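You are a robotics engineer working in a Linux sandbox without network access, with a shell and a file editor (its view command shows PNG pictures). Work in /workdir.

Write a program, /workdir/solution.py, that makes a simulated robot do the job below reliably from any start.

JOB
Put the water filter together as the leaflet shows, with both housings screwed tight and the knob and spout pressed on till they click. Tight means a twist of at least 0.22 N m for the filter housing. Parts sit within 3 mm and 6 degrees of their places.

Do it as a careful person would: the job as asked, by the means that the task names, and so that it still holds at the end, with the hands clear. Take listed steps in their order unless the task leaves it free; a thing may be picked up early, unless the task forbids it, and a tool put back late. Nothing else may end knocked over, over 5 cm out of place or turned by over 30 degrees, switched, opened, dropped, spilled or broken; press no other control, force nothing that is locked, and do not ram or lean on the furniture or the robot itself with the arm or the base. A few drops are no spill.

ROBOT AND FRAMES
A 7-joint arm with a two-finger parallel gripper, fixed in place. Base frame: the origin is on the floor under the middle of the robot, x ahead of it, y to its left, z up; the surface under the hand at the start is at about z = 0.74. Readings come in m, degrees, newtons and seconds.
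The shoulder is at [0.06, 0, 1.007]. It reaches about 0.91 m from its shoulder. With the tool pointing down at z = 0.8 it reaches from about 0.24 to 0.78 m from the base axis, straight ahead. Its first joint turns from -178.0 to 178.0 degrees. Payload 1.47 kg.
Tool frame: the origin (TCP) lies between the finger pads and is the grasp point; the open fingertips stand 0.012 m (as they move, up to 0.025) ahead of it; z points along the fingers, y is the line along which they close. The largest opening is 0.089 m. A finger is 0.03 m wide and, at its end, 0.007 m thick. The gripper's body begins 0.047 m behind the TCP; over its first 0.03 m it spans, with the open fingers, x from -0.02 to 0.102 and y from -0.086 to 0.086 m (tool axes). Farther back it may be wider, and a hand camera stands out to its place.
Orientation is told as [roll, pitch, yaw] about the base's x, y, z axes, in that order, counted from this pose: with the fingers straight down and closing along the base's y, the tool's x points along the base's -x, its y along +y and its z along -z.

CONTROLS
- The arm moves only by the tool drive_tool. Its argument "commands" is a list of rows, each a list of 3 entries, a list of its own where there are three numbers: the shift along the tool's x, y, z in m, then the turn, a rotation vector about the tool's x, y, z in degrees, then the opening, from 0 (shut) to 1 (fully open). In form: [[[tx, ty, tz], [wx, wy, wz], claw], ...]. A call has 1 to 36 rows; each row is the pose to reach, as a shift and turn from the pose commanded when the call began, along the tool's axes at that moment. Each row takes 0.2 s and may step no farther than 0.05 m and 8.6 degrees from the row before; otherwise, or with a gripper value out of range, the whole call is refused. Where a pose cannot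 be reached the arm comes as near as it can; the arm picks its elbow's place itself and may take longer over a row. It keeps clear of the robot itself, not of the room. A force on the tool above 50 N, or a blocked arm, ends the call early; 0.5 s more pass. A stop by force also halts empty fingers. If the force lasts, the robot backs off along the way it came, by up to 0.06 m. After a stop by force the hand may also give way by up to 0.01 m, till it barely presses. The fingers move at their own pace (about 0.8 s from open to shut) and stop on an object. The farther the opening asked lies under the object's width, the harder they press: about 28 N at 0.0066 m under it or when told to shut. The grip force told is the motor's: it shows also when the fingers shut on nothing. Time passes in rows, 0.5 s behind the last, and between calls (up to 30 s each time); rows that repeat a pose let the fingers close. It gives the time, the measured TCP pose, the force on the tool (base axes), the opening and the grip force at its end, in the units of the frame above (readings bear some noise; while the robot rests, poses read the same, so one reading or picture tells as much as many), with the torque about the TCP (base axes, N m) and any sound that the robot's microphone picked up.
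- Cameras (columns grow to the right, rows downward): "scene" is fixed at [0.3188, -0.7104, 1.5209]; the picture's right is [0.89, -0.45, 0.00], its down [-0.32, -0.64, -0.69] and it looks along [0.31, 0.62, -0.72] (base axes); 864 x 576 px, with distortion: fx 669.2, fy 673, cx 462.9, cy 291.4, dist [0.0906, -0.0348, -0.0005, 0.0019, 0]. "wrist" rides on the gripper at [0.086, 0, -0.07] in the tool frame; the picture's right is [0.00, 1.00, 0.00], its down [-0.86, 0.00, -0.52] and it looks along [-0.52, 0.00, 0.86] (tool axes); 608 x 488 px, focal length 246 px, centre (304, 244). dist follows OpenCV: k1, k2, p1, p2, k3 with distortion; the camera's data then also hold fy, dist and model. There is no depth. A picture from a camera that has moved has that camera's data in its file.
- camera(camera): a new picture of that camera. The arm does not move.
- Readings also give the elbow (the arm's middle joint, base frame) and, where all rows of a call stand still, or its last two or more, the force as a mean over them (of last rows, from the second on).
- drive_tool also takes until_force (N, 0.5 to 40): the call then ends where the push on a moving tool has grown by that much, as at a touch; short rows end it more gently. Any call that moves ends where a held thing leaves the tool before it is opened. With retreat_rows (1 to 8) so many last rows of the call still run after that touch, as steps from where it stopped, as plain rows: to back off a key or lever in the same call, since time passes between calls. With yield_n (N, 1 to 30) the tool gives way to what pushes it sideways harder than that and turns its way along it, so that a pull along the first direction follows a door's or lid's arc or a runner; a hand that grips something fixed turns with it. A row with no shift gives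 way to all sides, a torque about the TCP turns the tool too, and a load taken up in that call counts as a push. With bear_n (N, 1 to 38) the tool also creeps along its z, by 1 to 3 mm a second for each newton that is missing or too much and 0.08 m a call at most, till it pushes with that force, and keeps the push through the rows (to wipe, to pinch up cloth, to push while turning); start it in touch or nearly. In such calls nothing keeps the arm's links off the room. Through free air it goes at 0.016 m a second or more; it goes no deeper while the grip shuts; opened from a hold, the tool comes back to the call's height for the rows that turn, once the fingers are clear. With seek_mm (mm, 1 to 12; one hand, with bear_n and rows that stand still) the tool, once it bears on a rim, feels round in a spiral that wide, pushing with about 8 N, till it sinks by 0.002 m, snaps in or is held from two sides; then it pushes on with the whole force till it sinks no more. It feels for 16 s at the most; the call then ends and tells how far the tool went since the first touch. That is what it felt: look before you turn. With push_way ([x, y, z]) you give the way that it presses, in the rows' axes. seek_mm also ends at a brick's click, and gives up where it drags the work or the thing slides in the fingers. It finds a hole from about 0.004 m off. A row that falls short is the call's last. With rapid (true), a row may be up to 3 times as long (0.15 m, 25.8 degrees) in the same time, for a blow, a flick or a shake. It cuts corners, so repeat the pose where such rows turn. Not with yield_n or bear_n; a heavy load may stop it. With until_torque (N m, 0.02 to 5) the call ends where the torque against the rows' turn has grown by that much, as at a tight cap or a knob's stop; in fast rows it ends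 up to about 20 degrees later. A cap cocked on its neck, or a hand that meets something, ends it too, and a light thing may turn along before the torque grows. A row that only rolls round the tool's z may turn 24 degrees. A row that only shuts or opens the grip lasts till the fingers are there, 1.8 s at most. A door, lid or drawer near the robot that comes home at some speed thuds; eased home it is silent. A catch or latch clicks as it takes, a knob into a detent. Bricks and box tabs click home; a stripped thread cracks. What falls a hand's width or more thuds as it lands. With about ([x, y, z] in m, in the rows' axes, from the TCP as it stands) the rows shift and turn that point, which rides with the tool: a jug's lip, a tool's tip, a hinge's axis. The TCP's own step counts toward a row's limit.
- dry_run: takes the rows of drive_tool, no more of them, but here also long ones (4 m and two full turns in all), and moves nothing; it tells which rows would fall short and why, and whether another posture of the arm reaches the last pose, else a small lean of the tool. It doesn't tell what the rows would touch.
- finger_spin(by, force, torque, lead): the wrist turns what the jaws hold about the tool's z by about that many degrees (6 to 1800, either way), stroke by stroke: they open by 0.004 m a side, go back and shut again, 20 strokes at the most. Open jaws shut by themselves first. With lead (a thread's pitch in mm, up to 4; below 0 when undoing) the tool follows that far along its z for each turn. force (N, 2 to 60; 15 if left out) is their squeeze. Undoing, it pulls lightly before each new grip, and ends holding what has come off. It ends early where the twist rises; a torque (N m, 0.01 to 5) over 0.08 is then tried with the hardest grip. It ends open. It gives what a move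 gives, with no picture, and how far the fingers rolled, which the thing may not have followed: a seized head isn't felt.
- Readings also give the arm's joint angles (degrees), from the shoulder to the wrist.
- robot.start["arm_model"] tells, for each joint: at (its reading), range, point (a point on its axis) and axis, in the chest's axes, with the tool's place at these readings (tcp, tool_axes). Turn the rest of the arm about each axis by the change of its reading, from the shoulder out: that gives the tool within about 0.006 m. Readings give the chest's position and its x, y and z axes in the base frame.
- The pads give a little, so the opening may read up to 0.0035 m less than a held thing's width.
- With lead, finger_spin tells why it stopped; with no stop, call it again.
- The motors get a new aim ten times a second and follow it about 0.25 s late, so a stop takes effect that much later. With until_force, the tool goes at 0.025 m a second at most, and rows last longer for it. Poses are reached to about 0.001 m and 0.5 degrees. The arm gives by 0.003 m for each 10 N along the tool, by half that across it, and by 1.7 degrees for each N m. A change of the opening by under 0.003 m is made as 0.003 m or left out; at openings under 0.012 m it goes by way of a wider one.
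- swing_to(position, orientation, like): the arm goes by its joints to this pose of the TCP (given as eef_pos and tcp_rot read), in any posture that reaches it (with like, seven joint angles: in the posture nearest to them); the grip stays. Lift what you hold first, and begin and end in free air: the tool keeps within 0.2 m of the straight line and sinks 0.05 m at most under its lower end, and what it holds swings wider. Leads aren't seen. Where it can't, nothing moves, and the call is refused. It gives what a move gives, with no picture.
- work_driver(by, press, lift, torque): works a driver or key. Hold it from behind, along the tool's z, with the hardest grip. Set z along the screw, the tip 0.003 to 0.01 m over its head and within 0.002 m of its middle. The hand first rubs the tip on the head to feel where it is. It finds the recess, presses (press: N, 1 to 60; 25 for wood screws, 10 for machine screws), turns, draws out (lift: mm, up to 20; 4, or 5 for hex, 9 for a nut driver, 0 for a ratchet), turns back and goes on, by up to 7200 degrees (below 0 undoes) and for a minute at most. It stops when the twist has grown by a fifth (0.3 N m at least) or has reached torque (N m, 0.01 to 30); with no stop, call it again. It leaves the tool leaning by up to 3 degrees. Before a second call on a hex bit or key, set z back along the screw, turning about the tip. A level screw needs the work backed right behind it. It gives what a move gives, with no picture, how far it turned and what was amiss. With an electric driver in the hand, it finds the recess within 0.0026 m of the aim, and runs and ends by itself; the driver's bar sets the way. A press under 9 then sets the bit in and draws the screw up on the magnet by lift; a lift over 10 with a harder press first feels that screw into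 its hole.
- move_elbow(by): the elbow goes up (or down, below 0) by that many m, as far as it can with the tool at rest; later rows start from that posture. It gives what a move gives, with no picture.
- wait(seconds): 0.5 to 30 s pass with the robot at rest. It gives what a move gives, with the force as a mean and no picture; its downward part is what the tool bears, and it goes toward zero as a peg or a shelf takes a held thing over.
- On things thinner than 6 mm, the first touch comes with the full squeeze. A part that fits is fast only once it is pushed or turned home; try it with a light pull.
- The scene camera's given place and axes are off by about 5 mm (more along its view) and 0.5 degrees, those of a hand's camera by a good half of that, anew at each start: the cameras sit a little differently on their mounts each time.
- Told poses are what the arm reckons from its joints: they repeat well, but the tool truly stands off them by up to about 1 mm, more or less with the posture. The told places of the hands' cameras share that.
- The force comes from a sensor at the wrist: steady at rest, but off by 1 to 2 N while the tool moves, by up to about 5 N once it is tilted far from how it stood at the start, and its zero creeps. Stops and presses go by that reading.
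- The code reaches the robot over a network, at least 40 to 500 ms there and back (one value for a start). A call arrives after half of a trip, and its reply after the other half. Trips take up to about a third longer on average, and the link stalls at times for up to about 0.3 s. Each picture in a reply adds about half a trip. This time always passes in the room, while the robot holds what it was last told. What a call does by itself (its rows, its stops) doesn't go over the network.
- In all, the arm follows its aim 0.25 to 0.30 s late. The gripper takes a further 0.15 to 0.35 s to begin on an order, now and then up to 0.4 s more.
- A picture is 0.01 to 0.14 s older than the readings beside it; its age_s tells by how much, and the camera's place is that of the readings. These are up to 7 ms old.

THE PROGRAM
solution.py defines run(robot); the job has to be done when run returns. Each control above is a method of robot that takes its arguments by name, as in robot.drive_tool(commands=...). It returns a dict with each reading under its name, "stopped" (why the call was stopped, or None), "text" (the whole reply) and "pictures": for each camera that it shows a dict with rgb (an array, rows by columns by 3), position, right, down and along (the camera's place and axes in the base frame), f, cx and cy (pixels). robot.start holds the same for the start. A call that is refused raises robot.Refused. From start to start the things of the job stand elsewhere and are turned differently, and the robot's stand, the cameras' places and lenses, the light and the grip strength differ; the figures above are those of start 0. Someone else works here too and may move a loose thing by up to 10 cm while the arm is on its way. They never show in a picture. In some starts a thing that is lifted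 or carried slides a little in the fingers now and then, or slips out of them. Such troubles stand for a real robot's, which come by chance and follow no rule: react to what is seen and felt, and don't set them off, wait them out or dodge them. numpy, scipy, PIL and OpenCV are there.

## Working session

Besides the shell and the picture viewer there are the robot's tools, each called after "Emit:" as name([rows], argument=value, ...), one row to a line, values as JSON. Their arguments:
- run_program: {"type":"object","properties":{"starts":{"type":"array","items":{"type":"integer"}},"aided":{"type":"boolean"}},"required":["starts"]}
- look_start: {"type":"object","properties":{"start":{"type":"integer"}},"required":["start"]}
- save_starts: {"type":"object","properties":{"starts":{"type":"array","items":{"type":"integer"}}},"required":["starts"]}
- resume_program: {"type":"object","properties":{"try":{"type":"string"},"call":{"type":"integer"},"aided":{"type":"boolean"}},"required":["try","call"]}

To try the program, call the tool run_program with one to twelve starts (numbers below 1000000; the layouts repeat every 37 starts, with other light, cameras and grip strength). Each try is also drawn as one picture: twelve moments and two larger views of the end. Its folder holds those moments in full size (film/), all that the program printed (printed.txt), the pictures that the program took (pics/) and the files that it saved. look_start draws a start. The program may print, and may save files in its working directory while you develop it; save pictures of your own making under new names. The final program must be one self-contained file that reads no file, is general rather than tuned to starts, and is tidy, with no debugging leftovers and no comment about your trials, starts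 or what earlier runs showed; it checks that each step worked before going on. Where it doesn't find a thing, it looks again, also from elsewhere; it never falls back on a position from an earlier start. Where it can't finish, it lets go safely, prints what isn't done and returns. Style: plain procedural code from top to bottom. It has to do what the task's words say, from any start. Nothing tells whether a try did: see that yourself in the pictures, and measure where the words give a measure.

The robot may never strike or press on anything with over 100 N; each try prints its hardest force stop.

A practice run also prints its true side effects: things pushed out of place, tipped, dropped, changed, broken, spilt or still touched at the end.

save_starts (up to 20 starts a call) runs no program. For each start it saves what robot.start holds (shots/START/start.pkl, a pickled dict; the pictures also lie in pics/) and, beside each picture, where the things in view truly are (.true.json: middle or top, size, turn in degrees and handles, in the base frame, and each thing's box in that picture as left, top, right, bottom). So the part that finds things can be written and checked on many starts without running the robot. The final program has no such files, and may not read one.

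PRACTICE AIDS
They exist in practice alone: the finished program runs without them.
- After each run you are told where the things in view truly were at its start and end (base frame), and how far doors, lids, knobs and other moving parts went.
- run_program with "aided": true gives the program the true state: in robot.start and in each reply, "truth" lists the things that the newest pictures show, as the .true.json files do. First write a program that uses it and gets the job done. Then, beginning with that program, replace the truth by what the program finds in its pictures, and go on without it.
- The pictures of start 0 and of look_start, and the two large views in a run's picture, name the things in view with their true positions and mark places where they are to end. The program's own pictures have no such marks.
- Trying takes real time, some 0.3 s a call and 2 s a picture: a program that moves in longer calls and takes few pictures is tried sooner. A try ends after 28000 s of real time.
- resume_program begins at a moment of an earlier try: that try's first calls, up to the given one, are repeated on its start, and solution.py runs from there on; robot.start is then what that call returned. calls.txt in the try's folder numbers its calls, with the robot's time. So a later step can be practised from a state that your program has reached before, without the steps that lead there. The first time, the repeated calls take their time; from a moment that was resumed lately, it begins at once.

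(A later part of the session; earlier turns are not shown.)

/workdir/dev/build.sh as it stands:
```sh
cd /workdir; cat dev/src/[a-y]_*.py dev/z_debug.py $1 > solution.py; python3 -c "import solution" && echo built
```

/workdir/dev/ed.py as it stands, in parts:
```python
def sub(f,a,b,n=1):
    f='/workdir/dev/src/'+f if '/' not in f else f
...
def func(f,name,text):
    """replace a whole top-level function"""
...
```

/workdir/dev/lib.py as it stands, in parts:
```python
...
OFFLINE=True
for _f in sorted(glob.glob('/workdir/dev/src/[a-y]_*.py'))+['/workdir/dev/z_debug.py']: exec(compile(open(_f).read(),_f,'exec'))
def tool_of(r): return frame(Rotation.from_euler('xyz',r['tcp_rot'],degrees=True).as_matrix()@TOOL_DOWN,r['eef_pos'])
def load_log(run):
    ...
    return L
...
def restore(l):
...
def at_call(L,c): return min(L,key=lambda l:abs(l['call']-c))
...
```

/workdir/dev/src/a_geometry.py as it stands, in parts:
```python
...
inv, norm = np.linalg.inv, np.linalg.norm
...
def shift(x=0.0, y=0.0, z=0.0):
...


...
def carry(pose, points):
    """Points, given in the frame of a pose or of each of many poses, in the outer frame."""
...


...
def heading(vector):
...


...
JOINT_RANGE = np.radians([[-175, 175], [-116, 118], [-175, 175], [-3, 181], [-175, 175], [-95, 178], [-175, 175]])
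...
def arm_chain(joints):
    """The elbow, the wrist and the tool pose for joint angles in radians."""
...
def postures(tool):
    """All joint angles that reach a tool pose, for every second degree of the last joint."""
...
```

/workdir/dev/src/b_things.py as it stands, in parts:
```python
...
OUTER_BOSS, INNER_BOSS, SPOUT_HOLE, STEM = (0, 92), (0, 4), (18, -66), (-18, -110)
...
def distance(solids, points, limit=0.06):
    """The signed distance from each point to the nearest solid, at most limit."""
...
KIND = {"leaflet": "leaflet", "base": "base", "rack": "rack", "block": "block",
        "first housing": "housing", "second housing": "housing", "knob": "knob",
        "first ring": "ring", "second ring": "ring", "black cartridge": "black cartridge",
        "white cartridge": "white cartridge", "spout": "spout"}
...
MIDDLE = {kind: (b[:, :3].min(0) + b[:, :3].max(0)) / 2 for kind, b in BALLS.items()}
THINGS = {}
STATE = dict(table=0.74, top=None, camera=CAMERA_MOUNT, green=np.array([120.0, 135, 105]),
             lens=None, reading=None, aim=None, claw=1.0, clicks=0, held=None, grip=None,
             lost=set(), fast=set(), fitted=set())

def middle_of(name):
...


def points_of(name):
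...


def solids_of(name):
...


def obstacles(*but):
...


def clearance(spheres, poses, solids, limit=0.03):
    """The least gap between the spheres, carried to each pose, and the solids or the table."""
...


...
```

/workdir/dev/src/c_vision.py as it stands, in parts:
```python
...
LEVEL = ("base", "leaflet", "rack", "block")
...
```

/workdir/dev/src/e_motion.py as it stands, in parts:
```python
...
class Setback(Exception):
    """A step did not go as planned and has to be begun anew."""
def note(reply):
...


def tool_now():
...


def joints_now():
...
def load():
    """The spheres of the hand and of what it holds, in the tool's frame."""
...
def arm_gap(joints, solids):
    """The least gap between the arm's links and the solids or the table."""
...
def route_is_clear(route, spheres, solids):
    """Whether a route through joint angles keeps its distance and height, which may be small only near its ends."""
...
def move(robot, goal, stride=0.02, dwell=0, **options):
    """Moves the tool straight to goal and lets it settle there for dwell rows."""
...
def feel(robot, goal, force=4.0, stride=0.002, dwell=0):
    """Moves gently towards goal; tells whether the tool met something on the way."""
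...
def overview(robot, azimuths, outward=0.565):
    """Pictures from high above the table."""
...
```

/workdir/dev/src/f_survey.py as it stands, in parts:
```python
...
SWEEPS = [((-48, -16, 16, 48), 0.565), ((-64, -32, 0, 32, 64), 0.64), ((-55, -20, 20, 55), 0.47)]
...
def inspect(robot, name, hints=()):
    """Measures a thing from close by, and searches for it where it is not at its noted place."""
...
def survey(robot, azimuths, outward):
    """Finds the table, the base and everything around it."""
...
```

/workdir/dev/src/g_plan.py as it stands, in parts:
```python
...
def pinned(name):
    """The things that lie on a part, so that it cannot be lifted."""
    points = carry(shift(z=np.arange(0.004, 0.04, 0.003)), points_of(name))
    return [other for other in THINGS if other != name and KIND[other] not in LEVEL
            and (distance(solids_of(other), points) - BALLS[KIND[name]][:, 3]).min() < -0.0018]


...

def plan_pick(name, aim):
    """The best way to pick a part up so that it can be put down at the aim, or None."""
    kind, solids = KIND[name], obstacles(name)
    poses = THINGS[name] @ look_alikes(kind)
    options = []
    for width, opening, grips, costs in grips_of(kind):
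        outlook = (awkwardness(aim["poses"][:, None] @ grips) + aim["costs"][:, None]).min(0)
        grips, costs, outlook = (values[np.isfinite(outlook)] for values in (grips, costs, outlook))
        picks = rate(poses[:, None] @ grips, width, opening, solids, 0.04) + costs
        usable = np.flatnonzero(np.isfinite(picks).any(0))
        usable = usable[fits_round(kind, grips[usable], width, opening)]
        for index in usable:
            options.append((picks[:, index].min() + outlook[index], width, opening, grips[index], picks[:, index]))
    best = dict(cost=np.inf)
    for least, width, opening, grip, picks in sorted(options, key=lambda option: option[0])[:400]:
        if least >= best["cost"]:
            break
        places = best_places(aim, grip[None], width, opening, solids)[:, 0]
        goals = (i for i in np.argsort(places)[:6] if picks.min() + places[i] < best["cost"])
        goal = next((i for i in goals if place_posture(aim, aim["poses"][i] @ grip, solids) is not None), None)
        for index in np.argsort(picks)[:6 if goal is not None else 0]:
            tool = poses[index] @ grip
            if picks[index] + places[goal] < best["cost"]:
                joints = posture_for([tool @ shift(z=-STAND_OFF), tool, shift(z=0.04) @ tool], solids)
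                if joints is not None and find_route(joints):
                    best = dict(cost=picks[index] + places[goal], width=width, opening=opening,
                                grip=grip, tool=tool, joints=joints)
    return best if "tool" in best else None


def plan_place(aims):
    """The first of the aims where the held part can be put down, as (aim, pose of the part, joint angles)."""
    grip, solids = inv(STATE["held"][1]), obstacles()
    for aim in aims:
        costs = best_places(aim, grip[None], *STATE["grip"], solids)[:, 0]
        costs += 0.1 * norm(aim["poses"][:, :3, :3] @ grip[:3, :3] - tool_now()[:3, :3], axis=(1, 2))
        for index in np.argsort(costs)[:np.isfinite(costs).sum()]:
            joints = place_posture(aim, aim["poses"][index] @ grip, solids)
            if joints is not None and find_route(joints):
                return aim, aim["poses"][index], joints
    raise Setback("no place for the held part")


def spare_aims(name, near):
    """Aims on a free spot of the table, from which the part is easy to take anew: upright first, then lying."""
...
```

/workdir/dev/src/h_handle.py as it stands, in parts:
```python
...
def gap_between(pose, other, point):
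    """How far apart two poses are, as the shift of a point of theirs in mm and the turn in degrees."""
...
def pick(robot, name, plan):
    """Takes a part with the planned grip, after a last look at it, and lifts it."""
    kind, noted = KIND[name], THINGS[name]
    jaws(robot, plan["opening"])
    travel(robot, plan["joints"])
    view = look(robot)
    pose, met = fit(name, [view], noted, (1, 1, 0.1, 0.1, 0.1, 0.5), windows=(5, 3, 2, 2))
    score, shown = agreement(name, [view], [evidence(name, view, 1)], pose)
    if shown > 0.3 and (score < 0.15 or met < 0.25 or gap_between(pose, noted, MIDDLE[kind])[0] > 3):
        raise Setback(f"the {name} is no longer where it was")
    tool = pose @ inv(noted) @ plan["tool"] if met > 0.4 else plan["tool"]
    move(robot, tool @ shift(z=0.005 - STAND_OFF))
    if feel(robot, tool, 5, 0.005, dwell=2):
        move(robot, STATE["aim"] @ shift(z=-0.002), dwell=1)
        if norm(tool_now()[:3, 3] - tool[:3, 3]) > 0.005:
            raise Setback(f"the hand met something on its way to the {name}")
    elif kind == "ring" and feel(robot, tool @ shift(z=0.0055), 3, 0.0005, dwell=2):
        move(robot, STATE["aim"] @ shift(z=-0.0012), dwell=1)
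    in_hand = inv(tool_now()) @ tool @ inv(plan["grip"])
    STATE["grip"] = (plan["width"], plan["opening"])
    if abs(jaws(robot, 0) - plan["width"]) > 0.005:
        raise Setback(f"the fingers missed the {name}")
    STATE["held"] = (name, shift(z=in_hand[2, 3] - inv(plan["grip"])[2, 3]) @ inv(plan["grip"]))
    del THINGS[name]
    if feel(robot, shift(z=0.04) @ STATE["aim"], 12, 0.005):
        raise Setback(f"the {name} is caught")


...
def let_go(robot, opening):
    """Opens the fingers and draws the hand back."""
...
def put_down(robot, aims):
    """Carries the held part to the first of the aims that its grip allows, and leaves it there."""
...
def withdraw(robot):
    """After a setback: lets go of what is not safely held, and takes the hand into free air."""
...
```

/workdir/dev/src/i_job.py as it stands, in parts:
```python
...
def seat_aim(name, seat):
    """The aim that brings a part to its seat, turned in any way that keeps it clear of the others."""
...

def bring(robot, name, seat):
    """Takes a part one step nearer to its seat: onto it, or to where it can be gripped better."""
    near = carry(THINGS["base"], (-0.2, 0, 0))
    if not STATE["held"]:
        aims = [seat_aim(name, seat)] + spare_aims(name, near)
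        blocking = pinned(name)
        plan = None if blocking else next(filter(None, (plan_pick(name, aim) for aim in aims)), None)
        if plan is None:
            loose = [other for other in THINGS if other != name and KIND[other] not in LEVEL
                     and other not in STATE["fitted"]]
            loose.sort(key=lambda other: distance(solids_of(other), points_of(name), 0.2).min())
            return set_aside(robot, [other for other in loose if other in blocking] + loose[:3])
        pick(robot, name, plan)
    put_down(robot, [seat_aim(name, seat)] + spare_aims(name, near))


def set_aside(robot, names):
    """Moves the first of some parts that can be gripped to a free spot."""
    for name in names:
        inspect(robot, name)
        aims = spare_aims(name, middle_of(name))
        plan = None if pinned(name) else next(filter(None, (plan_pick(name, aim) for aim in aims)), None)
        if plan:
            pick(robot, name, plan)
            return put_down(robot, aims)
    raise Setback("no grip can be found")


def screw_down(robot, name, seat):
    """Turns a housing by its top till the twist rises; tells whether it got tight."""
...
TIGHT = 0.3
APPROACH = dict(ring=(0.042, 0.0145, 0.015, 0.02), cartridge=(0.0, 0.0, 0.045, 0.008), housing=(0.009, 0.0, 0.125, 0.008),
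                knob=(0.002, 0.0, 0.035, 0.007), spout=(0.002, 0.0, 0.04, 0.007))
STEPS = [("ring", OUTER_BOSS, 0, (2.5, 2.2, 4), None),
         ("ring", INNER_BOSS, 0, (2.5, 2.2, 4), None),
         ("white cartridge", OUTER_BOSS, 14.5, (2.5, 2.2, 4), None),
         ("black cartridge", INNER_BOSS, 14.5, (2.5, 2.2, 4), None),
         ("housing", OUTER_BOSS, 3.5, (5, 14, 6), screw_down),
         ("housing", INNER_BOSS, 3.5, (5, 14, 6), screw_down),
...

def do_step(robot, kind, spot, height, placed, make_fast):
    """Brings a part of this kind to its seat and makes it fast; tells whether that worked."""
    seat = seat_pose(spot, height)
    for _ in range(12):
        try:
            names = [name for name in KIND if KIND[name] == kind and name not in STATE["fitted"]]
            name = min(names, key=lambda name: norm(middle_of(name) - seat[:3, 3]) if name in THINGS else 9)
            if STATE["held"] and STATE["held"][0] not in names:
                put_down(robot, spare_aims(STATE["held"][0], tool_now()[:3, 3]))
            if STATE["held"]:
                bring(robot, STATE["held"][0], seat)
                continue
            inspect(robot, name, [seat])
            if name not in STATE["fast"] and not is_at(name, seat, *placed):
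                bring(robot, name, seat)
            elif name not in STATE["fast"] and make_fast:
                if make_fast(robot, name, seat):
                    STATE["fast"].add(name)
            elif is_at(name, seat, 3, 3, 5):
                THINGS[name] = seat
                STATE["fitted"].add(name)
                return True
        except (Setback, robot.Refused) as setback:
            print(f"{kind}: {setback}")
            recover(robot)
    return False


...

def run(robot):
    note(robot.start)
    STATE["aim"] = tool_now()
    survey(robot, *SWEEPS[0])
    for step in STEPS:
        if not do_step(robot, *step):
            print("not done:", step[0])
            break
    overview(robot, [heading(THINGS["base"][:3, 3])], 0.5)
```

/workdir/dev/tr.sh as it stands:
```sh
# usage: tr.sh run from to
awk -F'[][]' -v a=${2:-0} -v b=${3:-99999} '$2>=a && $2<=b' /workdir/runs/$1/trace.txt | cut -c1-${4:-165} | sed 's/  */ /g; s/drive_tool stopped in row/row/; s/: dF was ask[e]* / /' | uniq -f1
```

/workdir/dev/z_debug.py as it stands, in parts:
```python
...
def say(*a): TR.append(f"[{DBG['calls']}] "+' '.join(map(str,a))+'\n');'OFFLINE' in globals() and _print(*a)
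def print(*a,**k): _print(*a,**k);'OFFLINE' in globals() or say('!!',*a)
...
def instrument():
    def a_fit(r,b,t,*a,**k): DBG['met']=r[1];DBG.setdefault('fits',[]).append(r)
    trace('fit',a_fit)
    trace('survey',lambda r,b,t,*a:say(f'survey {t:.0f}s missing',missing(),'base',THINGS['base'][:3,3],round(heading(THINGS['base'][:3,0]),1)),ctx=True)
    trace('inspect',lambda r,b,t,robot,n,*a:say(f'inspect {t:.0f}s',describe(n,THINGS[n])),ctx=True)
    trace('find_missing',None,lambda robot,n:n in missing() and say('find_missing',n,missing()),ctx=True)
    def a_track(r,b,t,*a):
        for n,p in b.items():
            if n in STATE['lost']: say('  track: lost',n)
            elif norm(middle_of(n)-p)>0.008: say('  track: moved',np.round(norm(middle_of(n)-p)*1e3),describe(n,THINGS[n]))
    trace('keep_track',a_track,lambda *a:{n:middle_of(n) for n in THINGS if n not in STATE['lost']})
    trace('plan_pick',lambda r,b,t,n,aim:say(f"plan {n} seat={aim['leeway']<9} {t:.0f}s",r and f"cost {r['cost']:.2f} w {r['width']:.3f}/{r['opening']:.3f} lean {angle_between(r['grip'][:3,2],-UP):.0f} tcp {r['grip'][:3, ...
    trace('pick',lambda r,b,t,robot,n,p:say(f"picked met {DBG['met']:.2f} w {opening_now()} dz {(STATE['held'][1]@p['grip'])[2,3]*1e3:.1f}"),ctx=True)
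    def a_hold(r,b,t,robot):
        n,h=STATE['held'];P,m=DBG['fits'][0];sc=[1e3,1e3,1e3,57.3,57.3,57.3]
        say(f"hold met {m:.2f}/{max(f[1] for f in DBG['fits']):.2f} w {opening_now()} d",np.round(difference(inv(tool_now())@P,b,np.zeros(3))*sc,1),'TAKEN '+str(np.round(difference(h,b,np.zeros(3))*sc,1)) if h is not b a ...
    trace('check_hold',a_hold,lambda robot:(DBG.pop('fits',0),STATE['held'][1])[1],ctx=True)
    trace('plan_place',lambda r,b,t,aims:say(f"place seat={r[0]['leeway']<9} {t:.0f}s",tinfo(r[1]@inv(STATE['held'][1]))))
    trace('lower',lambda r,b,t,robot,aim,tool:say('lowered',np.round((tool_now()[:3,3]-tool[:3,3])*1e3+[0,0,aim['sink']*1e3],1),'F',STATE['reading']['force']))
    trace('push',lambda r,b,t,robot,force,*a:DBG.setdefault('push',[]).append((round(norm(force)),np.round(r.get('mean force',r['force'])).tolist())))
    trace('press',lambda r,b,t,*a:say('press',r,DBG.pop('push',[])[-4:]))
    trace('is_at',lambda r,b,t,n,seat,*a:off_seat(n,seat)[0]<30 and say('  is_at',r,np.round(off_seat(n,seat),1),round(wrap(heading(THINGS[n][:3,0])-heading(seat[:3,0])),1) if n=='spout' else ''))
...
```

```bash
cd /workdir && cat > /tmp/e2.py <<'EOF'
exec(open('/workdir/dev/ed.py').read())
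func('e_','find_route','''
def ways_out(joints, spheres, solids):
    """Short routes from a posture into free air, on which the arm rears back or lifts the hand; the shortest first."""
    rear = np.radians([0, -1, 0, 0, 0, 0, 0])
    routes = [[joints, joints + degrees * rear] for degrees in (6, 14, 26, 42)]
    for lift in (0.08, 0.17):
        options = postures(shift(z=lift) @ arm_chain(joints)[2])
        if len(options):
            lifted = options[np.argmin(norm(options - joints, axis=1))]
            routes += [[joints, lifted], [joints, lifted, lifted + 25 * rear]]
    return [[joints]] + [route for route in routes
                         if route[-1][1] > JOINT_RANGE[1, 0] and route_is_clear(route, spheres, solids)]


def find_route(goal):
    """A way through free air to the joint angles goal, or None."""
    spheres, solids, start = load(), obstacles(), joints_now()
    if route_is_clear([start, goal], spheres, solids):
        return [start, goal]
    outs, ins = ways_out(start, spheres, solids), ways_out(goal, spheres, solids)
    for first, last in sorted(np.ndindex(len(outs), len(ins)), key=sum)[1:]:
        route = outs[first] + ins[last][::-1]
        if route_is_clear(route, spheres, solids):
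            return route
    return None
''')
sub('h_',"""    if shown > 0.3 and (score < 0.15 or met < 0.25 or gap_between(pose, noted, MIDDLE[kind])[0] > 3):
        raise Setback(f"the {name} is no longer where it was")
    tool = pose @ inv(noted) @ plan["tool"] if met > 0.4 else plan["tool"]
""","""    there = (met > 0.55 or met > 0.25 and score > 0.15) and gap_between(pose, noted, MIDDLE[kind])[0] < 3
    if shown > 0.3 and not there and norm(middle_of(name) - STATE["doubted"]) > 0.004:
        STATE["doubted"] = middle_of(name)
        raise Setback(f"the {name} is no longer where it was")
    tool = pose @ inv(noted) @ plan["tool"] if there and met > 0.4 else plan["tool"]
""")
sub('h_',"""    elif kind == "ring" and feel(robot, tool @ shift(z=0.0055), 3, 0.0005, dwell=2):
        move(robot, STATE["aim"] @ shift(z=-0.0012), dwell=1)
""","""    elif kind == "ring":
        touched = feel(robot, tool @ shift(z=0.0055), 3, 0.0005, dwell=2)
        move(robot, STATE["aim"] @ shift(z=-0.0012 if touched else -0.003), dwell=1)
""")
sub('b_',"held=None, grip=None,\n","held=None, grip=None, doubted=np.zeros(3),\n")
sub('g_',"""def plan_pick(name, aim):
    \"\"\"The best way to pick a part up so that it can be put down at the aim, or None.\"\"\"
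    kind, solids = KIND[name], obstacles(name)""","""def plan_pick(name, aim, solids):
    \"\"\"The best way to pick a part up so that it can be put down at the aim, or None.\"\"\"
    kind = KIND[name]""")
sub('g_',"def plan_place(aims):",'''def first_plan(name, aims, *ignored):
    """The way to pick a part up for the first of the aims for which there is one, or None."""
    for aim in aims:
        plan = plan_pick(name, aim, obstacles(name, *ignored))
        if plan:
            return plan
    return None


def in_the_way(name, aims):
    """The loose parts without which a part could be gripped."""
    gaps = {other: distance(solids_of(other), points_of(name), 0.15).min() for other in THINGS
            if other != name and KIND[other] not in LEVEL and other not in STATE["fitted"]}
    near = [other for other in sorted(gaps, key=gaps.get) if gaps[other] < 0.14][:4]
    return [other for other in near if first_plan(name, aims, other)] or near


def plan_place(aims):''')
func('i_','bring','''
def bring(robot, name, seat):
    """Takes a part one step nearer to its seat: onto it, or to where it can be gripped better."""
    aims = [seat_aim(name, seat)] + spare_aims(name, carry(THINGS["base"], (-0.2, 0, 0)))
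    if not STATE["held"]:
        if set_aside(robot, pinned(name)):
            return
        plan = first_plan(name, aims)
        if plan is None:
            if set_aside(robot, in_the_way(name, aims)):
                return
            raise Setback(f"no grip on the {name} can be found")
        pick(robot, name, plan)
    put_down(robot, aims)
''')
func('i_','set_aside','''
def set_aside(robot, names):
    """Moves the first of some parts that can be gripped to a free spot; tells whether there was one."""
    for name in names:
        inspect(robot, name)
        aims = spare_aims(name, middle_of(name))
        plan = None if pinned(name) else first_plan(name, aims)
        if plan:
            pick(robot, name, plan)
            put_down(robot, aims)
            return True
    return False
''')
sub('i_',"cartridge=(0.0, 0.0, 0.045, 0.008), housing=(0.009, 0.0, 0.125, 0.008)","cartridge=(0.0, 0.0, 0.045, 0.012), housing=(0.009, 0.0, 0.125, 0.025)")
sub('g_',"if other != name and KIND[other] not in LEVEL\n            and (distance","if other != name and KIND[other] not in LEVEL and other not in STATE[\"fitted\"]\n            and (distance")
sub('/workdir/dev/z_debug.py',"lambda r,b,t,n,aim:say(f\"plan","lambda r,b,t,n,aim,*a:say(f\"plan")
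EOF
python3 /tmp/e2.py; cat > /tmp/t5.py <<'EOF'
exec(open('/workdir/dev/lib.py').read());instrument()
L=load_log('018_start1');l=at_call(L,299);restore(l)
print(l['call'],STATE['held'][0],np.degrees(joints_now()))
n,h=STATE['held'];T=shift(z=-0.125)@tool_now();THINGS[n]=T@h;STATE['held']=None
T=T@shift(z=-0.06);o=postures(T);q=o[np.argmin(norm(o-joints_now(),axis=1))];print(np.degrees(q))
STATE['reading']=dict(l['r'],width=0.0889);STATE['reading']['joint angles']=np.degrees(q)
goal=np.radians(at_call(L,271)['r']['joint angles'])
t=time.time();r=find_route(goal);print(time.time()-t,np.degrees(r) if r else None)
EOF
python3 /tmp/t5.py
```

```text
299 first housing [   1.6   14.1   13.7  136.6 -132.    71.4  156.2]
[   7.7667   33.5221   15.9832  138.9185 -129.5811   91.2365  168.    ]
0.06654810905456543 None
```

```bash
cd /workdir && cat >> /tmp/t5.py <<'EOF'
sp,so=load(),obstacles()
print('clear',clearance(sp,T,so),arm_gap(q,so))
for lift in (0.08,0.17):
    o=postures(shift(z=lift)@T);lf=o[np.argmin(norm(o-q,axis=1))];print(np.degrees(lf))
    path=np.linspace(q,lf,10);tools=arm_chain(path)[2];print(clearance(sp,tools,so),arm_gap(path,so))
print([len(r) for r in ways_out(q,sp,so)])
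print(T)
EOF
python3 /tmp/t5.py; sed -n 296,312p runs/018_start1/calls.txt | cut -c1-250
```

```text
299 first housing [   1.6   14.1   13.7  136.6 -132.    71.4  156.2]
[   7.7667   33.5221   15.9832  138.9185 -129.5811   91.2365  168.    ]
0.06441688537597656 None
clear 0.02757663250322385 0.03785186984116344
[  11.5652   16.8032   11.8797  143.4726 -126.1222   80.5612  162.    ]
[0.0276 0.03   0.03   0.03   0.03   0.03   0.03   0.03   0.03   0.03  ] [0.0379 0.0468 0.05   0.05   0.05   0.05   0.05   0.05   0.05   0.05  ]
[ -62.4815    3.3039   84.7325  145.1359 -123.8193   71.8405  150.    ]
[0.0276 0.03   0.03   0.03   0.03   0.03   0.03   0.03   0.03   0.03  ] [0.0379 0.05   0.05   0.05   0.05   0.05   0.05   0.05   0.05   0.05  ]
[1, 2, 2, 3, 2, 3]
[[ 0.0003 -0.5     0.866   0.5828]
 [-0.0035 -0.866  -0.5     0.025 ]
 [ 1.     -0.0028 -0.002   0.8253]
 [ 0.      0.      0.      1.    ]]
296 557.3 s swing_to
297 559.8 s swing_to
298 561.2 s wait
299 561.6 s camera
300 563.2 s drive_tool
301 564.4 s drive_tool
302 569.3 s drive_tool
303 574.2 s drive_tool
304 576.0 s drive_tool
305 578.5 s drive_tool
306 580.3 s drive_tool
307 608.3 s wait
308 609.5 s drive_tool
309 636.4 s wait
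310 637.6 s drive_tool
311 664.0 s wait
312 665.1 s drive_tool
```

```bash
cd /workdir && cat >> /tmp/t5.py <<'EOF'
print('goal',np.degrees(goal),clearance(sp,arm_chain(goal)[2],so),arm_gap(goal,so),[len(r) for r in ways_out(goal,sp,so)])
for c in (10,20,30,40,50,283):
    goal=np.radians(at_call(L,c)['r']['joint angles']);t=time.time();r=find_route(goal);print(c,round(time.time()-t,2),np.round(np.degrees(r)) if r else None)
EOF
python3 /tmp/t5.py | tail -32
```

```text
[1, 2, 2, 3, 2, 3]
[[ 0.0003 -0.5     0.866   0.5828]
 [-0.0035 -0.866  -0.5     0.025 ]
 [ 1.     -0.0028 -0.002   0.8253]
 [ 0.      0.      0.      1.    ]]
goal [ -1.3   4.9   3.1 147.8  41.5 -16.6 -33.9] 0.029958369210362434 0.05000000596046447 [1]
10 0.07 [[   8.   34.   16.  139. -130.   91.  168.]
 [  12.   17.   12.  143. -126.   81.  162.]
 [  12.   -8.   12.  143. -126.   81.  162.]
 [  16.  -35.    0.  131.    0.   52.   -0.]]
20 0.13 [[   8.   34.   16.  139. -130.   91.  168.]
 [  12.   17.   12.  143. -126.   81.  162.]
 [  12.   -8.   12.  143. -126.   81.  162.]
 [  -6.   17.   -2.  106.   -2.   46.  -92.]
 [  -6.   23.   -2.  106.   -2.   46.  -92.]]
30 0.09 [[   8.   34.   16.  139. -130.   91.  168.]
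 [  12.   17.   12.  143. -126.   81.  162.]
 [  12.   -8.   12.  143. -126.   81.  162.]
 [   4.   34.   -4.   86.  -12.   71.  -20.]]
40 0.12 [[   8.   34.   16.  139. -130.   91.  168.]
 [  12.   17.   12.  143. -126.   81.  162.]
 [  12.   -8.   12.  143. -126.   81.  162.]
 [  -3.   28.  -20.   79.   21.   63.  137.]
 [  -3.   42.  -20.   79.   21.   63.  137.]]
50 0.06 [[   8.   34.   16.  139. -130.   91.  168.]
 [ -62.    3.   85.  145. -124.   72.  150.]
 [ -62.  -22.   85.  145. -124.   72.  150.]
 [ -21.   44.    1.   73.   14.   74.   80.]]
283 0.06 [[   8.   34.   16.  139. -130.   91.  168.]
 [ -62.    3.   85.  145. -124.   72.  150.]
 [ -62.  -22.   85.  145. -124.   72.  150.]
 [  16.   18.   -6.  137.    6.  -11.   31.]]
```

```bash
cd /workdir && cat > /tmp/e3.py <<'EOF'
exec(open('/workdir/dev/ed.py').read())
func('i_','recover','''
def recover(robot, setback):
    """Reports a setback and takes the hand out of it."""
    print("trying again:", setback)
    for _ in range(2):
        try:
            return withdraw(robot)
        except (Setback, robot.Refused) as further:
            print("while drawing back:", further)


def get_bearings(robot):
    """Surveys the table, from other places where that fails; tells whether it worked."""
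    for azimuths, outward in SWEEPS:
        try:
            survey(robot, azimuths, outward)
            return True
        except (Setback, robot.Refused) as setback:
            recover(robot, setback)
    return False


def stand_clear(robot):
    """Puts down what the hand may still hold, if need be right below it, and takes the hand up high."""
    for attempt in range(4):
        try:
            if STATE["held"] and attempt < 2:
                put_down(robot, spare_aims(STATE["held"][0], tool_now()[:3, 3]))
            if STATE["held"]:
                feel(robot, shift(z=STATE["table"] - tool_now()[2, 3]) @ STATE["aim"], 4, 0.005)
                let_go(robot, STATE["grip"][1])
            if overview(robot, [heading(tool_now()[:3, 3]) * (1 - attempt / 3)], 0.5):
                return
        except (Setback, robot.Refused) as setback:
            recover(robot, setback)
''')
func('i_','run','''
def run(robot):
    note(robot.start)
    STATE["aim"] = tool_now()
    steps = list(STEPS)
    if get_bearings(robot):
        while steps and do_step(robot, *steps[0][1:]):
            steps.pop(0)
    stand_clear(robot)
    print("not done: " + ", ".join(step[0] for step in steps) if steps else "the filter is put together")
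''')
sub('i_','''            print(f"{kind}: {setback}")
            recover(robot)''','''            recover(robot, setback)''')
s=open('/workdir/dev/src/i_job.py').read()
i=s.index('STEPS = [');j=s.index('def do_step')
s=s[:i]+'''STEPS = [("outer ring", "ring", OUTER_BOSS, 0, (2.5, 2.2, 4), None),
         ("inner ring", "ring", INNER_BOSS, 0, (2.5, 2.2, 4), None),
         ("white cartridge", "white cartridge", OUTER_BOSS, 14.5, (2.5, 2.2, 4), None),
         ("black cartridge", "black cartridge", INNER_BOSS, 14.5, (2.5, 2.2, 4), None),
         ("outer housing", "housing", OUTER_BOSS, 3.5, (5, 14, 6), screw_down),
         ("inner housing", "housing", INNER_BOSS, 3.5, (5, 14, 6), screw_down),
         ("knob", "knob", STEM, 0, (3, 7, 10), press_knob),
         ("spout", "spout", SPOUT_HOLE, -15.5, (12, 7, 9), press_spout)]


'''+s[j:]
open('/workdir/dev/src/i_job.py','w').write(s)
EOF
python3 /tmp/e3.py; bash dev/build.sh
```

```text
built
```

Emit:
run_program(starts=[1,2,3,18,21,0], aided=true)

```text
start 1: the program ran to its end; ended at 1317 s after 605 calls; force stops 0; side effects: none; picture: runs/019_start1/film.png
truly, at the start (base frame, m): sealing ring middle [0.59, -0.345, 0.754], turned -90.0 degrees; white filter cartridge middle [0.549, -0.167, 0.787], turned 101.0 degrees; sealing ring middle [0.59, -0.435, 0.754], turned -90.0 degrees; black filter cartridge middle [0.474, -0.069, 0.787], turned 168.0 degrees; filter housing middle [0.701, 0.079, 0.768], turned 50.0 degrees; filter housing middle [0.736, 0.319, 0.768], turned -104.0 degrees; spout middle [0.775, -0.029, 0.751], turned -20.0 degrees; tap knob middle [0.768, -0.496, 0.751], turned 83.0 degrees
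truly, at the end (base frame, m): sealing ring middle [0.64, -0.007, 0.77], turned -75.0 degrees; white filter cartridge middle [0.641, -0.008, 0.83], turned 106.0 degrees; sealing ring middle [0.64, -0.096, 0.77], turned -93.0 degrees; black filter cartridge middle [0.64, -0.096, 0.83], turned 163.0 degrees; filter housing middle [0.64, -0.008, 0.839], turned 133.0 degrees; filter housing middle [0.64, -0.096, 0.839], turned 168.0 degrees; spout middle [0.637, -0.165, 0.831], turned -91.0 degrees; tap knob middle [0.622, -0.21, 0.779], turned 81.0 degrees
trying again: stopped in row 8: the held thing left the tool; the commanded pose is now the measured one
the filter is put together
cpu 70 pics 96

start 2: the program ran to its end; ended at 1047 s after 522 calls; force stops 0; side effects: none; picture: runs/019_start2/film.png
truly, at the start (base frame, m): sealing ring middle [0.54, -0.145, 0.754], turned -90.0 degrees; white filter cartridge middle [0.61, 0.457, 0.787], turned 7.0 degrees; sealing ring middle [0.54, -0.235, 0.754], turned -90.0 degrees; black filter cartridge middle [0.444, 0.148, 0.787], turned 8.0 degrees; filter housing middle [0.418, 0.331, 0.768], turned 84.0 degrees; filter housing middle [0.785, 0.455, 0.768], turned 69.0 degrees; spout middle [0.623, -0.139, 0.751], turned 126.0 degrees; tap knob middle [0.698, 0.062, 0.751], turned 27.0 degrees
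truly, at the end (base frame, m): sealing ring middle [0.59, 0.192, 0.77], turned -89.0 degrees; white filter cartridge middle [0.59, 0.192, 0.83], turned 12.0 degrees; sealing ring middle [0.59, 0.104, 0.77], turned -86.0 degrees; black filter cartridge middle [0.591, 0.104, 0.83], turned 2.0 degrees; filter housing middle [0.59, 0.192, 0.839], turned -68.0 degrees; filter housing middle [0.59, 0.104, 0.839], turned -99.0 degrees; spout middle [0.587, 0.034, 0.831], turned -90.0 degrees; tap knob middle [0.572, -0.01, 0.779], turned 32.0 degrees
the filter is put together
cpu 60 pics 79

start 3: the program ran to its end; ended at 612 s after 236 calls; force stops 0; side effects: none; picture: runs/019_start3/film.png
truly, at the start (base frame, m): sealing ring middle [0.54, -0.145, 0.754], turned -90.0 degrees; white filter cartridge middle [0.452, 0.28, 0.787], turned 52.0 degrees; sealing ring middle [0.54, -0.235, 0.754], turned -90.0 degrees; black filter cartridge middle [0.74, 0.474, 0.787], turned 136.0 degrees; filter housing middle [0.473, 0.118, 0.768], turned -157.0 degrees; filter housing middle [0.674, 0.311, 0.768], turned -90.0 degrees; spout middle [0.666, 0.111, 0.751], turned 108.0 degrees; tap knob middle [0.677, -0.036, 0.751], turned 14.0 degrees
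truly, at the end (base frame, m): sealing ring middle [0.589, 0.192, 0.777], turned -88.0 degrees; white filter cartridge middle [0.452, 0.28, 0.787], turned 52.0 degrees; sealing ring middle [0.54, -0.235, 0.754], turned -90.0 degrees; black filter cartridge middle [0.74, 0.474, 0.787], turned 136.0 degrees; filter housing middle [0.364, 0.449, 0.807], turned -120.0 degrees; filter housing middle [0.399, 0.124, 0.807], turned -109.0 degrees; spout middle [0.373, -0.393, 0.751], turned 156.0 degrees; tap knob middle [0.677, -0.036, 0.751], turned 14.0 degrees
trying again: the second ring could not be measured
trying again: the second ring could not be measured
trying again: the second ring could not be measured
trying again: the second ring could not be measured
trying again: the second ring could not be measured
trying again: the second ring could not be measured
trying again: the second ring could not be measured
trying again: the second ring could not be measured
not done: outer ring, inner ring, white cartridge, black cartridge, outer housing, inner housing, knob, spout
cpu 735 pics 38

start 18: the program ran to its end; ended at 1443 s after 979 calls; force stops 0; side effects: none; picture: runs/019_start18/film.png
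truly, at the start (base frame, m): sealing ring middle [0.54, 0.105, 0.754], turned -90.0 degrees; white filter cartridge middle [0.672, 0.491, 0.787], turned -56.0 degrees; sealing ring middle [0.54, 0.015, 0.754], turned -90.0 degrees; black filter cartridge middle [0.413, 0.555, 0.787], turned -154.0 degrees; filter housing middle [0.504, 0.376, 0.768], turned -137.0 degrees; filter housing middle [0.762, 0.461, 0.768], turned 118.0 degrees; spout middle [0.52, 0.201, 0.761], turned -177.0 degrees; tap knob middle [0.66, 0.215, 0.751], turned 75.0 degrees
truly, at the end (base frame, m): sealing ring middle [0.59, 0.442, 0.77], turned -35.0 degrees; white filter cartridge middle [0.59, 0.442, 0.83], turned -52.0 degrees; sealing ring middle [0.589, 0.354, 0.77], turned -94.0 degrees; black filter cartridge middle [0.59, 0.355, 0.83], turned -154.0 degrees; filter housing middle [0.59, 0.442, 0.839], turned -147.0 degrees; filter housing middle [0.59, 0.354, 0.839], turned 149.0 degrees; spout middle [0.587, 0.284, 0.832], turned -90.0 degrees; tap knob middle [0.572, 0.24, 0.779], turned 69.0 degrees
trying again: out of reach
while drawing back: out of reach
while drawing back: out of reach
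trying again: it found no way there; nothing moved
trying again: it found no way there; nothing moved
trying again: it found no way there; nothing moved
trying again: it found no way there; nothing moved
trying again: it found no way there; nothing moved
trying again: it found no way there; nothing moved
trying again: it found no way there; nothing moved
trying again: it found no way there; nothing moved
trying again: it found no way there; nothing moved
trying again: it found no way there; nothing moved
trying again: it found no way there; nothing moved
trying again: it found no way there; nothing moved
trying again: it found no way there; nothing moved
not done: spout
cpu 87 pics 190

start 21: the program ran to its end; ended at 1015 s after 524 calls; force stops 0; side effects: none; picture: runs/019_start21/film.png
truly, at the start (base frame, m): sealing ring middle [0.539, -0.387, 0.754], turned -88.0 degrees; white filter cartridge middle [0.52, -0.172, 0.787], turned 178.0 degrees; sealing ring middle [0.496, -0.495, 0.755], turned -69.0 degrees; black filter cartridge middle [0.705, -0.058, 0.787], turned 94.0 degrees; filter housing middle [0.716, 0.111, 0.768], turned -142.0 degrees; filter housing middle [0.588, 0.232, 0.768], turned 103.0 degrees; spout middle [0.457, -0.533, 0.751], turned 103.0 degrees; tap knob middle [0.447, -0.361, 0.751], turned 9.0 degrees
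truly, at the end (base frame, m): sealing ring middle [0.59, -0.058, 0.77], turned -87.0 degrees; white filter cartridge middle [0.59, -0.058, 0.83], turned -177.0 degrees; sealing ring middle [0.59, -0.146, 0.77], turned -59.0 degrees; black filter cartridge middle [0.59, -0.146, 0.83], turned 94.0 degrees; filter housing middle [0.59, -0.058, 0.839], turned -154.0 degrees; filter housing middle [0.59, -0.146, 0.839], turned 179.0 degrees; spout middle [0.587, -0.216, 0.831], turned -90.0 degrees; tap knob middle [0.572, -0.26, 0.779], turned 7.0 degrees
the filter is put together
cpu 59 pics 83

start 0: the program ran to its end; ended at 1174 s after 655 calls; force stops 0; side effects: none; picture: runs/019_start0/film.png
truly, at the start (base frame, m): sealing ring middle [0.59, -0.345, 0.754], turned -90.0 degrees; white filter cartridge middle [0.515, -0.017, 0.787], turned 167.0 degrees; sealing ring middle [0.59, -0.435, 0.754], turned -90.0 degrees; black filter cartridge middle [0.803, -0.045, 0.787], turned 32.0 degrees; filter housing middle [0.764, 0.11, 0.768], turned 89.0 degrees; filter housing middle [0.531, 0.176, 0.768], turned -22.0 degrees; spout middle [0.767, -0.08, 0.751], turned -67.0 degrees; tap knob middle [0.736, -0.208, 0.751], turned 24.0 degrees
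truly, at the end (base frame, m): sealing ring middle [0.64, -0.008, 0.77], turned -85.0 degrees; white filter cartridge middle [0.641, -0.008, 0.83], turned 166.0 degrees; sealing ring middle [0.64, -0.096, 0.77], turned -90.0 degrees; black filter cartridge middle [0.64, -0.096, 0.83], turned 32.0 degrees; filter housing middle [0.64, -0.008, 0.839], turned 123.0 degrees; filter housing middle [0.64, -0.096, 0.839], turned -53.0 degrees; spout middle [0.637, -0.166, 0.831], turned -90.0 degrees; tap knob middle [0.622, -0.21, 0.779], turned 29.0 degrees
trying again: the hand met something on its way to the spout
trying again: the hand met something on its way to the spout
trying again: the hand met something on its way to the spout
trying again: the hand met something on its way to the spout
trying again: the hand met something on its way to the spout
trying again: the hand met something on its way to the spout
the filter is put together
cpu 76 pics 99
```

```bash
cd /workdir; ls runs | tail -6; bash dev/tr.sh 019_start3 0 9999 | head -60
```

```text
019_start0
019_start1
019_start18
019_start2
019_start21
019_start3
[45] survey 26s missing [] base [0.5895 0.1003 0.7404] 0.0
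[56] inspect 1s second ring at [ 0.5395 -0.1439 0.7543] tilt 0.0 err [-0.5 1.1 0.3] true tilt 0 yaw -90.0
[56] plan second ring seat=True 0s cost 0.54 w 0.011/0.022 lean 0 tcp [ 0. 22.4 27.8465] tilt 0 yz 0.00 xz 0.00 spare 0.223
[66] row 12 z=0.7767 F=[-0.3, 0.0, 0.9] w=0.0221
[69] picked met 0.83 w 0.0099 dz -2.4
[71] hold met 0.82/0.82 w 0.0099 d [ 0.4 -0.1 0.3 0.4 -0.8 -0. ] err [-1.3 0.3 -0.2] true tilt 0 yaw -91.0
[71] place seat=True 0s tilt 1 yz 0.01 xz 0.01 spare 0.169
[75] hold met 0.81/0.81 w 0.0099 d [ 0.1 -0. -0. -0. -0.3 -0. ] err [-0.7 0.6 -0.3] true tilt 1 yaw -86.0
[78] row 22 z=0.8187 F=[-0.4, 0.1, 0.7] w=0.0099
[78] lowered [-0.3 0.1 -2.9] F [-0.4, 0.1, 0.7]
[89] inspect 1s second ring at [0.5886 0.1921 0.7757] tilt 13.2 err [-0.4 0.1 -1.3] true tilt 14 yaw -88.0
[89] is_at False [ 1. 5.4 13.2] 
[89] plan second ring seat=True 0s None
[89] plan second ring seat=False 0s None
[89] plan second ring seat=True 0s None
[89] plan second ring seat=False 0s None
[89] plan second ring seat=True 0s None
[89] plan second ring seat=False 0s None
[89] plan second ring seat=True 0s None
[89] plan second ring seat=False 0s None
[89] plan second ring seat=True 0s None
[89] plan second ring seat=False 0s None
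[100] inspect 2s first housing at [0.4695 0.1151 0.7683] tilt 90.0 err [-1.1 -0.1 0.3] true tilt 90 yaw -157.0
[100] plan first housing seat=False 1s cost 1.71 w 0.056/0.072 lean 70 tcp [ 5.2359 0. 58.9057] tilt 20 yz 0.00 xz -0.34 spare 0.227
[112] picked met 0.53 w 0.0557 dz -0.1
[114] hold met 0.64/0.64 w 0.0557 d [ 0.2 0.3 -0.3 -0. 0. -0.1] err [-0.7 -1.1 0.5] true tilt 90 yaw 138.0
[114] place seat=False 0s tilt 70 yz 0.00 xz 0.94 spare 0.322
[119] hold met 0.57/0.57 w 0.0557 d [ 0.3 -0. -0. 0. 0.4 0.1] err [-1.1 -0.9 -2. ] true tilt 0 yaw -120.0
[123] row 21 z=0.797 F=[-0.4, 0.7, 0.5] w=0.0557
[123] lowered [ 0.5 0.2 -2.2] F [-0.4, 0.7, 0.5]
[137] inspect 1s second ring at [0.5886 0.1919 0.776 ] tilt 13.3 err [-0.4 -0.1 -1. ] true tilt 14 yaw -88.0
[137] is_at False [ 1.1 5.7 13.3] 
[137] plan second ring seat=True 0s None
[137] plan second ring seat=False 0s None
[137] plan second ring seat=True 0s None
[137] plan second ring seat=False 0s None
[137] plan second ring seat=True 0s None
[137] plan second ring seat=False 0s None
[137] plan second ring seat=True 0s None
[137] plan second ring seat=False 0s None
[148] inspect 1s spout at [0.6612 0.1137 0.7514] tilt 93.6 err [-0.6 1.3 0. ] true tilt 94 yaw 108.0
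[148] plan spout seat=False 2s cost 0.92 w 0.009/0.025 lean 90 tcp [ 0. 17.7568 72.2 ] tilt 4 yz -0.00 xz 0.06 spare 0.084
[158] picked met 0.56 w 0.009 dz -0.1
[160] hold met 0.69/0.69 w 0.009 d [-0.5 0.2 -0.9 0. 0.4 0.3] err [-0.1 1.6 -0.3] true tilt 94 yaw 104.0
[160] place seat=False 0s tilt 4 yz -0.00 xz 0.06 spare 0.229
[164] hold met 0.52/0.53 w 0.009 d [-0.8 0. 0.2 0. 0.9 0.2] err [-1.1 1.4 0.5] true tilt 94 yaw 156.0
[168] row 20 z=0.7694 F=[-0.9, 0.3, 1.1] w=0.009
[168] lowered [0. 0. 0.3] F [-0.9, 0.3, 1.1]
[181] inspect 1s second ring at [0.5886 0.1923 0.7759] tilt 13.4 err [-0.4 0.3 -1.1] true tilt 14 yaw -88.0
[181] is_at False [ 1. 5.6 13.4] 
[181] plan second ring seat=True 0s None
[181] plan second ring seat=False 0s None
[181] plan second ring seat=True 0s None
[181] plan second ring seat=False 0s None
[181] plan second ring seat=True 0s None
[181] plan second ring seat=False 0s None
[192] inspect 1s second housing at [0.6726 0.3069 0.7682] tilt 90.0 err [-1.2 -0.5 0.2] true tilt 90 yaw -90.0
[192] plan second housing seat=False 0s cost 1.64 w 0.056/0.072 lean 70 tcp [13.6932 0. 49.7339] tilt 22 yz 0.17 xz -0.34 spare 0.039
[202] picked met 0.63 w 0.0547 dz 0.3
[204] hold met 0.59/0.59 w 0.0547 d [-0.4 -0. -0.6 0. 0.1 0.1] err [-0.4 -0.5 -0.1] true tilt 90 yaw 4.0
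```

```bash
cd /workdir && grep -n "=====" runs/019_start18/trace.txt | tail -3; awk '/===== knob/{f=1} f' runs/019_start18/trace.txt | cut -c1-200 | head -40; echo; awk '/===== knob/{f=1} f' runs/019_start0/trace.txt | cut -c1-200 | head -40
```

```text
100:[416] ===== housing True t=822
120:[497] ===== knob True t=934
197:[918] ===== spout False t=1434
[497] ===== knob True t=934
[509] inspect 1s spout at [ 0.5165 -0.204   0.7521] tilt 93.6 err [-0.4  0.3  0.8] true tilt 95 yaw 163.0
[509] plan spout seat=True 1s cost 2.03 w 0.028/0.044 lean 30 tcp [ 0.     16.6594 48.1882] tilt 64 yz -0.00 xz 0.90 spare 0.317
[517] picked met 0.51 w 0.0281 dz 0.0
[519] hold met 0.68/0.68 w 0.0281 d [-2.8 -0.   1.6  0.   2.3 -0. ]  err [-0.7  0.7  0.7] true tilt 95 yaw 165.0
[519] place seat=True 0s tilt 30 yz -0.00 xz -0.50 spare 0.187
[525] hold met 0.57/0.57 w 0.0281 d [-0.5 -0.  -0.4 -0.   0.6  0. ]  err [-0.2 -0.8  2.1] true tilt 2 yaw -105.0
[529]     drive_tool stopped in row 19: dF was ask  z=0.8032 F=[0.0, 1.4, 0.1] w=0.0281
[529] lowered [ 0.3  0.6 -0.6] F [0.0, 1.4, 0.1]
[543] inspect 2s spout at [0.5824 0.2898 0.833 ] tilt 0.6 err [-0.2  0.1  1.2] true tilt 0 yaw -104.0
[543]   is_at True [0.2 1.4 0.6] -13.4
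[569] find_missing spout ['spout']
[606]     REFUSED swing_to it found no way there; nothing moved
[606]     REFUSED swing_to it found no way there; nothing moved
[606]     REFUSED swing_to it found no way there; nothing moved
[607]     REFUSED swing_to it found no way there; nothing moved
[607] !! trying again: it found no way there; nothing moved
[609] find_missing spout ['spout']
[636]     REFUSED swing_to it found no way there; nothing moved
[637]     REFUSED swing_to it found no way there; nothing moved
[637]     REFUSED swing_to it found no way there; nothing moved
[638]     REFUSED swing_to it found no way there; nothing moved
[638] !! trying again: it found no way there; nothing moved
[640] find_missing spout ['spout']
[667]     REFUSED swing_to it found no way there; nothing moved
[668]     REFUSED swing_to it found no way there; nothing moved
[668]     REFUSED swing_to it found no way there; nothing moved
[669]     REFUSED swing_to it found no way there; nothing moved
[669] !! trying again: it found no way there; nothing moved
[671] find_missing spout ['spout']
[698]     REFUSED swing_to it found no way there; nothing moved
[699]     REFUSED swing_to it found no way there; nothing moved
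[699]     REFUSED swing_to it found no way there; nothing moved
[700]     REFUSED swing_to it found no way there; nothing moved
[700] !! trying again: it found no way there; nothing moved
[702] find_missing spout ['spout']
[729]     REFUSED swing_to it found no way there; nothing moved
[730]     REFUSED swing_to it found no way there; nothing moved
[730]     REFUSED swing_to it found no way there; nothing moved
[731]     REFUSED swing_to it found no way there; nothing moved

[421] ===== knob True t=823
[432] inspect 1s spout at [ 0.7717 -0.0813  0.7494] tilt 93.4 err [ 0.3 -0.4 -1.4] true tilt 94 yaw -67.0
[432] plan spout seat=True 1s cost 2.46 w 0.028/0.044 lean 30 tcp [-4.3118 16.0917 48.1882] tilt 64 yz 0.14 xz 0.89 spare 0.038
[440]     drive_tool stopped in row 3: dF was aske  z=0.7971 F=[0.2, -0.3, 0.3] w=0.0436
[441] !! trying again: the hand met something on its way to the spout
[452] inspect 1s spout at [ 0.7714 -0.081   0.7492] tilt 93.3 err [ 0.1 -0.1 -1.5] true tilt 94 yaw -67.0
[452] plan spout seat=True 1s cost 2.34 w 0.028/0.044 lean 30 tcp [-4.3118 16.0917 48.1882] tilt 64 yz 0.12 xz 0.89 spare 0.036
[460]     drive_tool stopped in row 3: dF was aske  z=0.7967 F=[4.6, -3.5, -0.8] w=0.0436
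[461] !! trying again: the hand met something on its way to the spout
[472] inspect 1s spout at [ 0.7714 -0.0814  0.7492] tilt 93.3 err [ 0.  -0.5 -1.6] true tilt 94 yaw -67.0
[472] plan spout seat=True 1s cost 2.46 w 0.028/0.044 lean 30 tcp [-4.3118 16.0917 48.1882] tilt 64 yz 0.14 xz 0.89 spare 0.038
[480]     drive_tool stopped in row 3: dF was aske  z=0.7958 F=[0.4, -1.9, 0.3] w=0.0436
[481] !! trying again: the hand met something on its way to the spout
[492] inspect 1s spout at [ 0.7716 -0.0814  0.7495] tilt 93.4 err [ 0.3 -0.5 -1.3] true tilt 94 yaw -67.0
[492] plan spout seat=True 1s cost 2.49 w 0.028/0.044 lean 30 tcp [-4.3118 16.0917 48.1882] tilt 64 yz 0.14 xz 0.89 spare 0.038
[500]     drive_tool stopped in row 3: dF was aske  z=0.7989 F=[0.3, -0.5, 0.6] w=0.0443
[501] !! trying again: the hand met something on its way to the spout
[512] inspect 1s spout at [ 0.7716 -0.0815  0.7492] tilt 93.3 err [ 0.3 -0.6 -1.5] true tilt 94 yaw -67.0
[512] plan spout seat=True 1s cost 2.36 w 0.028/0.044 lean 30 tcp [-4.3118 16.0917 48.1882] tilt 64 yz 0.13 xz 0.89 spare 0.036
[520]     drive_tool stopped in row 3: dF was aske  z=0.797 F=[0.4, -0.5, 0.6] w=0.0443
[521] !! trying again: the hand met something on its way to the spout
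[533] inspect 1s spout at [ 0.7715 -0.0815  0.7494] tilt 93.2 err [ 0.1 -0.5 -1.4] true tilt 94 yaw -67.0
[533] plan spout seat=True 1s cost 2.46 w 0.028/0.044 lean 30 tcp [-4.3118 16.0917 48.1882] tilt 64 yz 0.14 xz 0.88 spare 0.039
[540]     drive_tool stopped in row 3: dF was aske  z=0.7974 F=[0.9, -1.3, -0.4] w=0.0439
[541] !! trying again: the hand met something on its way to the spout
[552] inspect 1s spout at [ 0.7716 -0.0812  0.7497] tilt 93.4 err [ 0.2 -0.3 -1.1] true tilt 94 yaw -67.0
[552] plan spout seat=True 1s cost 2.65 w 0.028/0.044 lean 60 tcp [ 0.     19.8549 45.0709] tilt 34 yz 0.11 xz -0.55 spare 0.012
[561] picked met 0.59 w 0.0281 dz -0.0
[563] hold met 0.71/0.71 w 0.0281 d [-0.3  0.   1.3  0.1 -2.5  0.2]  err [ 0.6  0.2 -1.2] true tilt 94 yaw -68.0
[563] place seat=True 0s tilt 60 yz 0.00 xz 0.87 spare 0.112
[568] hold met 0.46/0.51 w 0.0281 d [ 0.1  0.1  0.6  0.  -2.2  0. ]  err [ 0.1  0.6 -0.2] true tilt 1 yaw -117.0
[572]     drive_tool stopped in row 20: dF was ask  z=0.799 F=[0.2, -0.1, 1.4] w=0.0281
[572] lowered [ 0.5  0.1 -0.8] F [0.2, -0.1, 1.4]
[584] inspect 1s spout at [ 0.635  -0.1519  0.8321] tilt 1.6 err [-0.1  3.   0.3] true tilt 0 yaw -115.0
[584]   is_at True [1.1 1.6 1.6] -32.0
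[604] inspect 1s spout at [ 0.6297 -0.1651  0.8267] tilt 1.7 err [-1.8  1.  -5. ] true tilt 0 yaw -90.0
[604]   is_at False [ 2.3 -3.6  1.7] -2.3
[623] inspect 1s spout at [ 0.6316 -0.1657  0.8314] tilt 0.7 err [ 0.   0.6 -0.3] true tilt 0 yaw -90.0
[623]   is_at True [0.7 0.7 0.7] -0.4
[632]     drive_tool stopped in row 11: dF was ask  z=0.9323 F=[0.5, -0.6, 0.6] w=0.0
```

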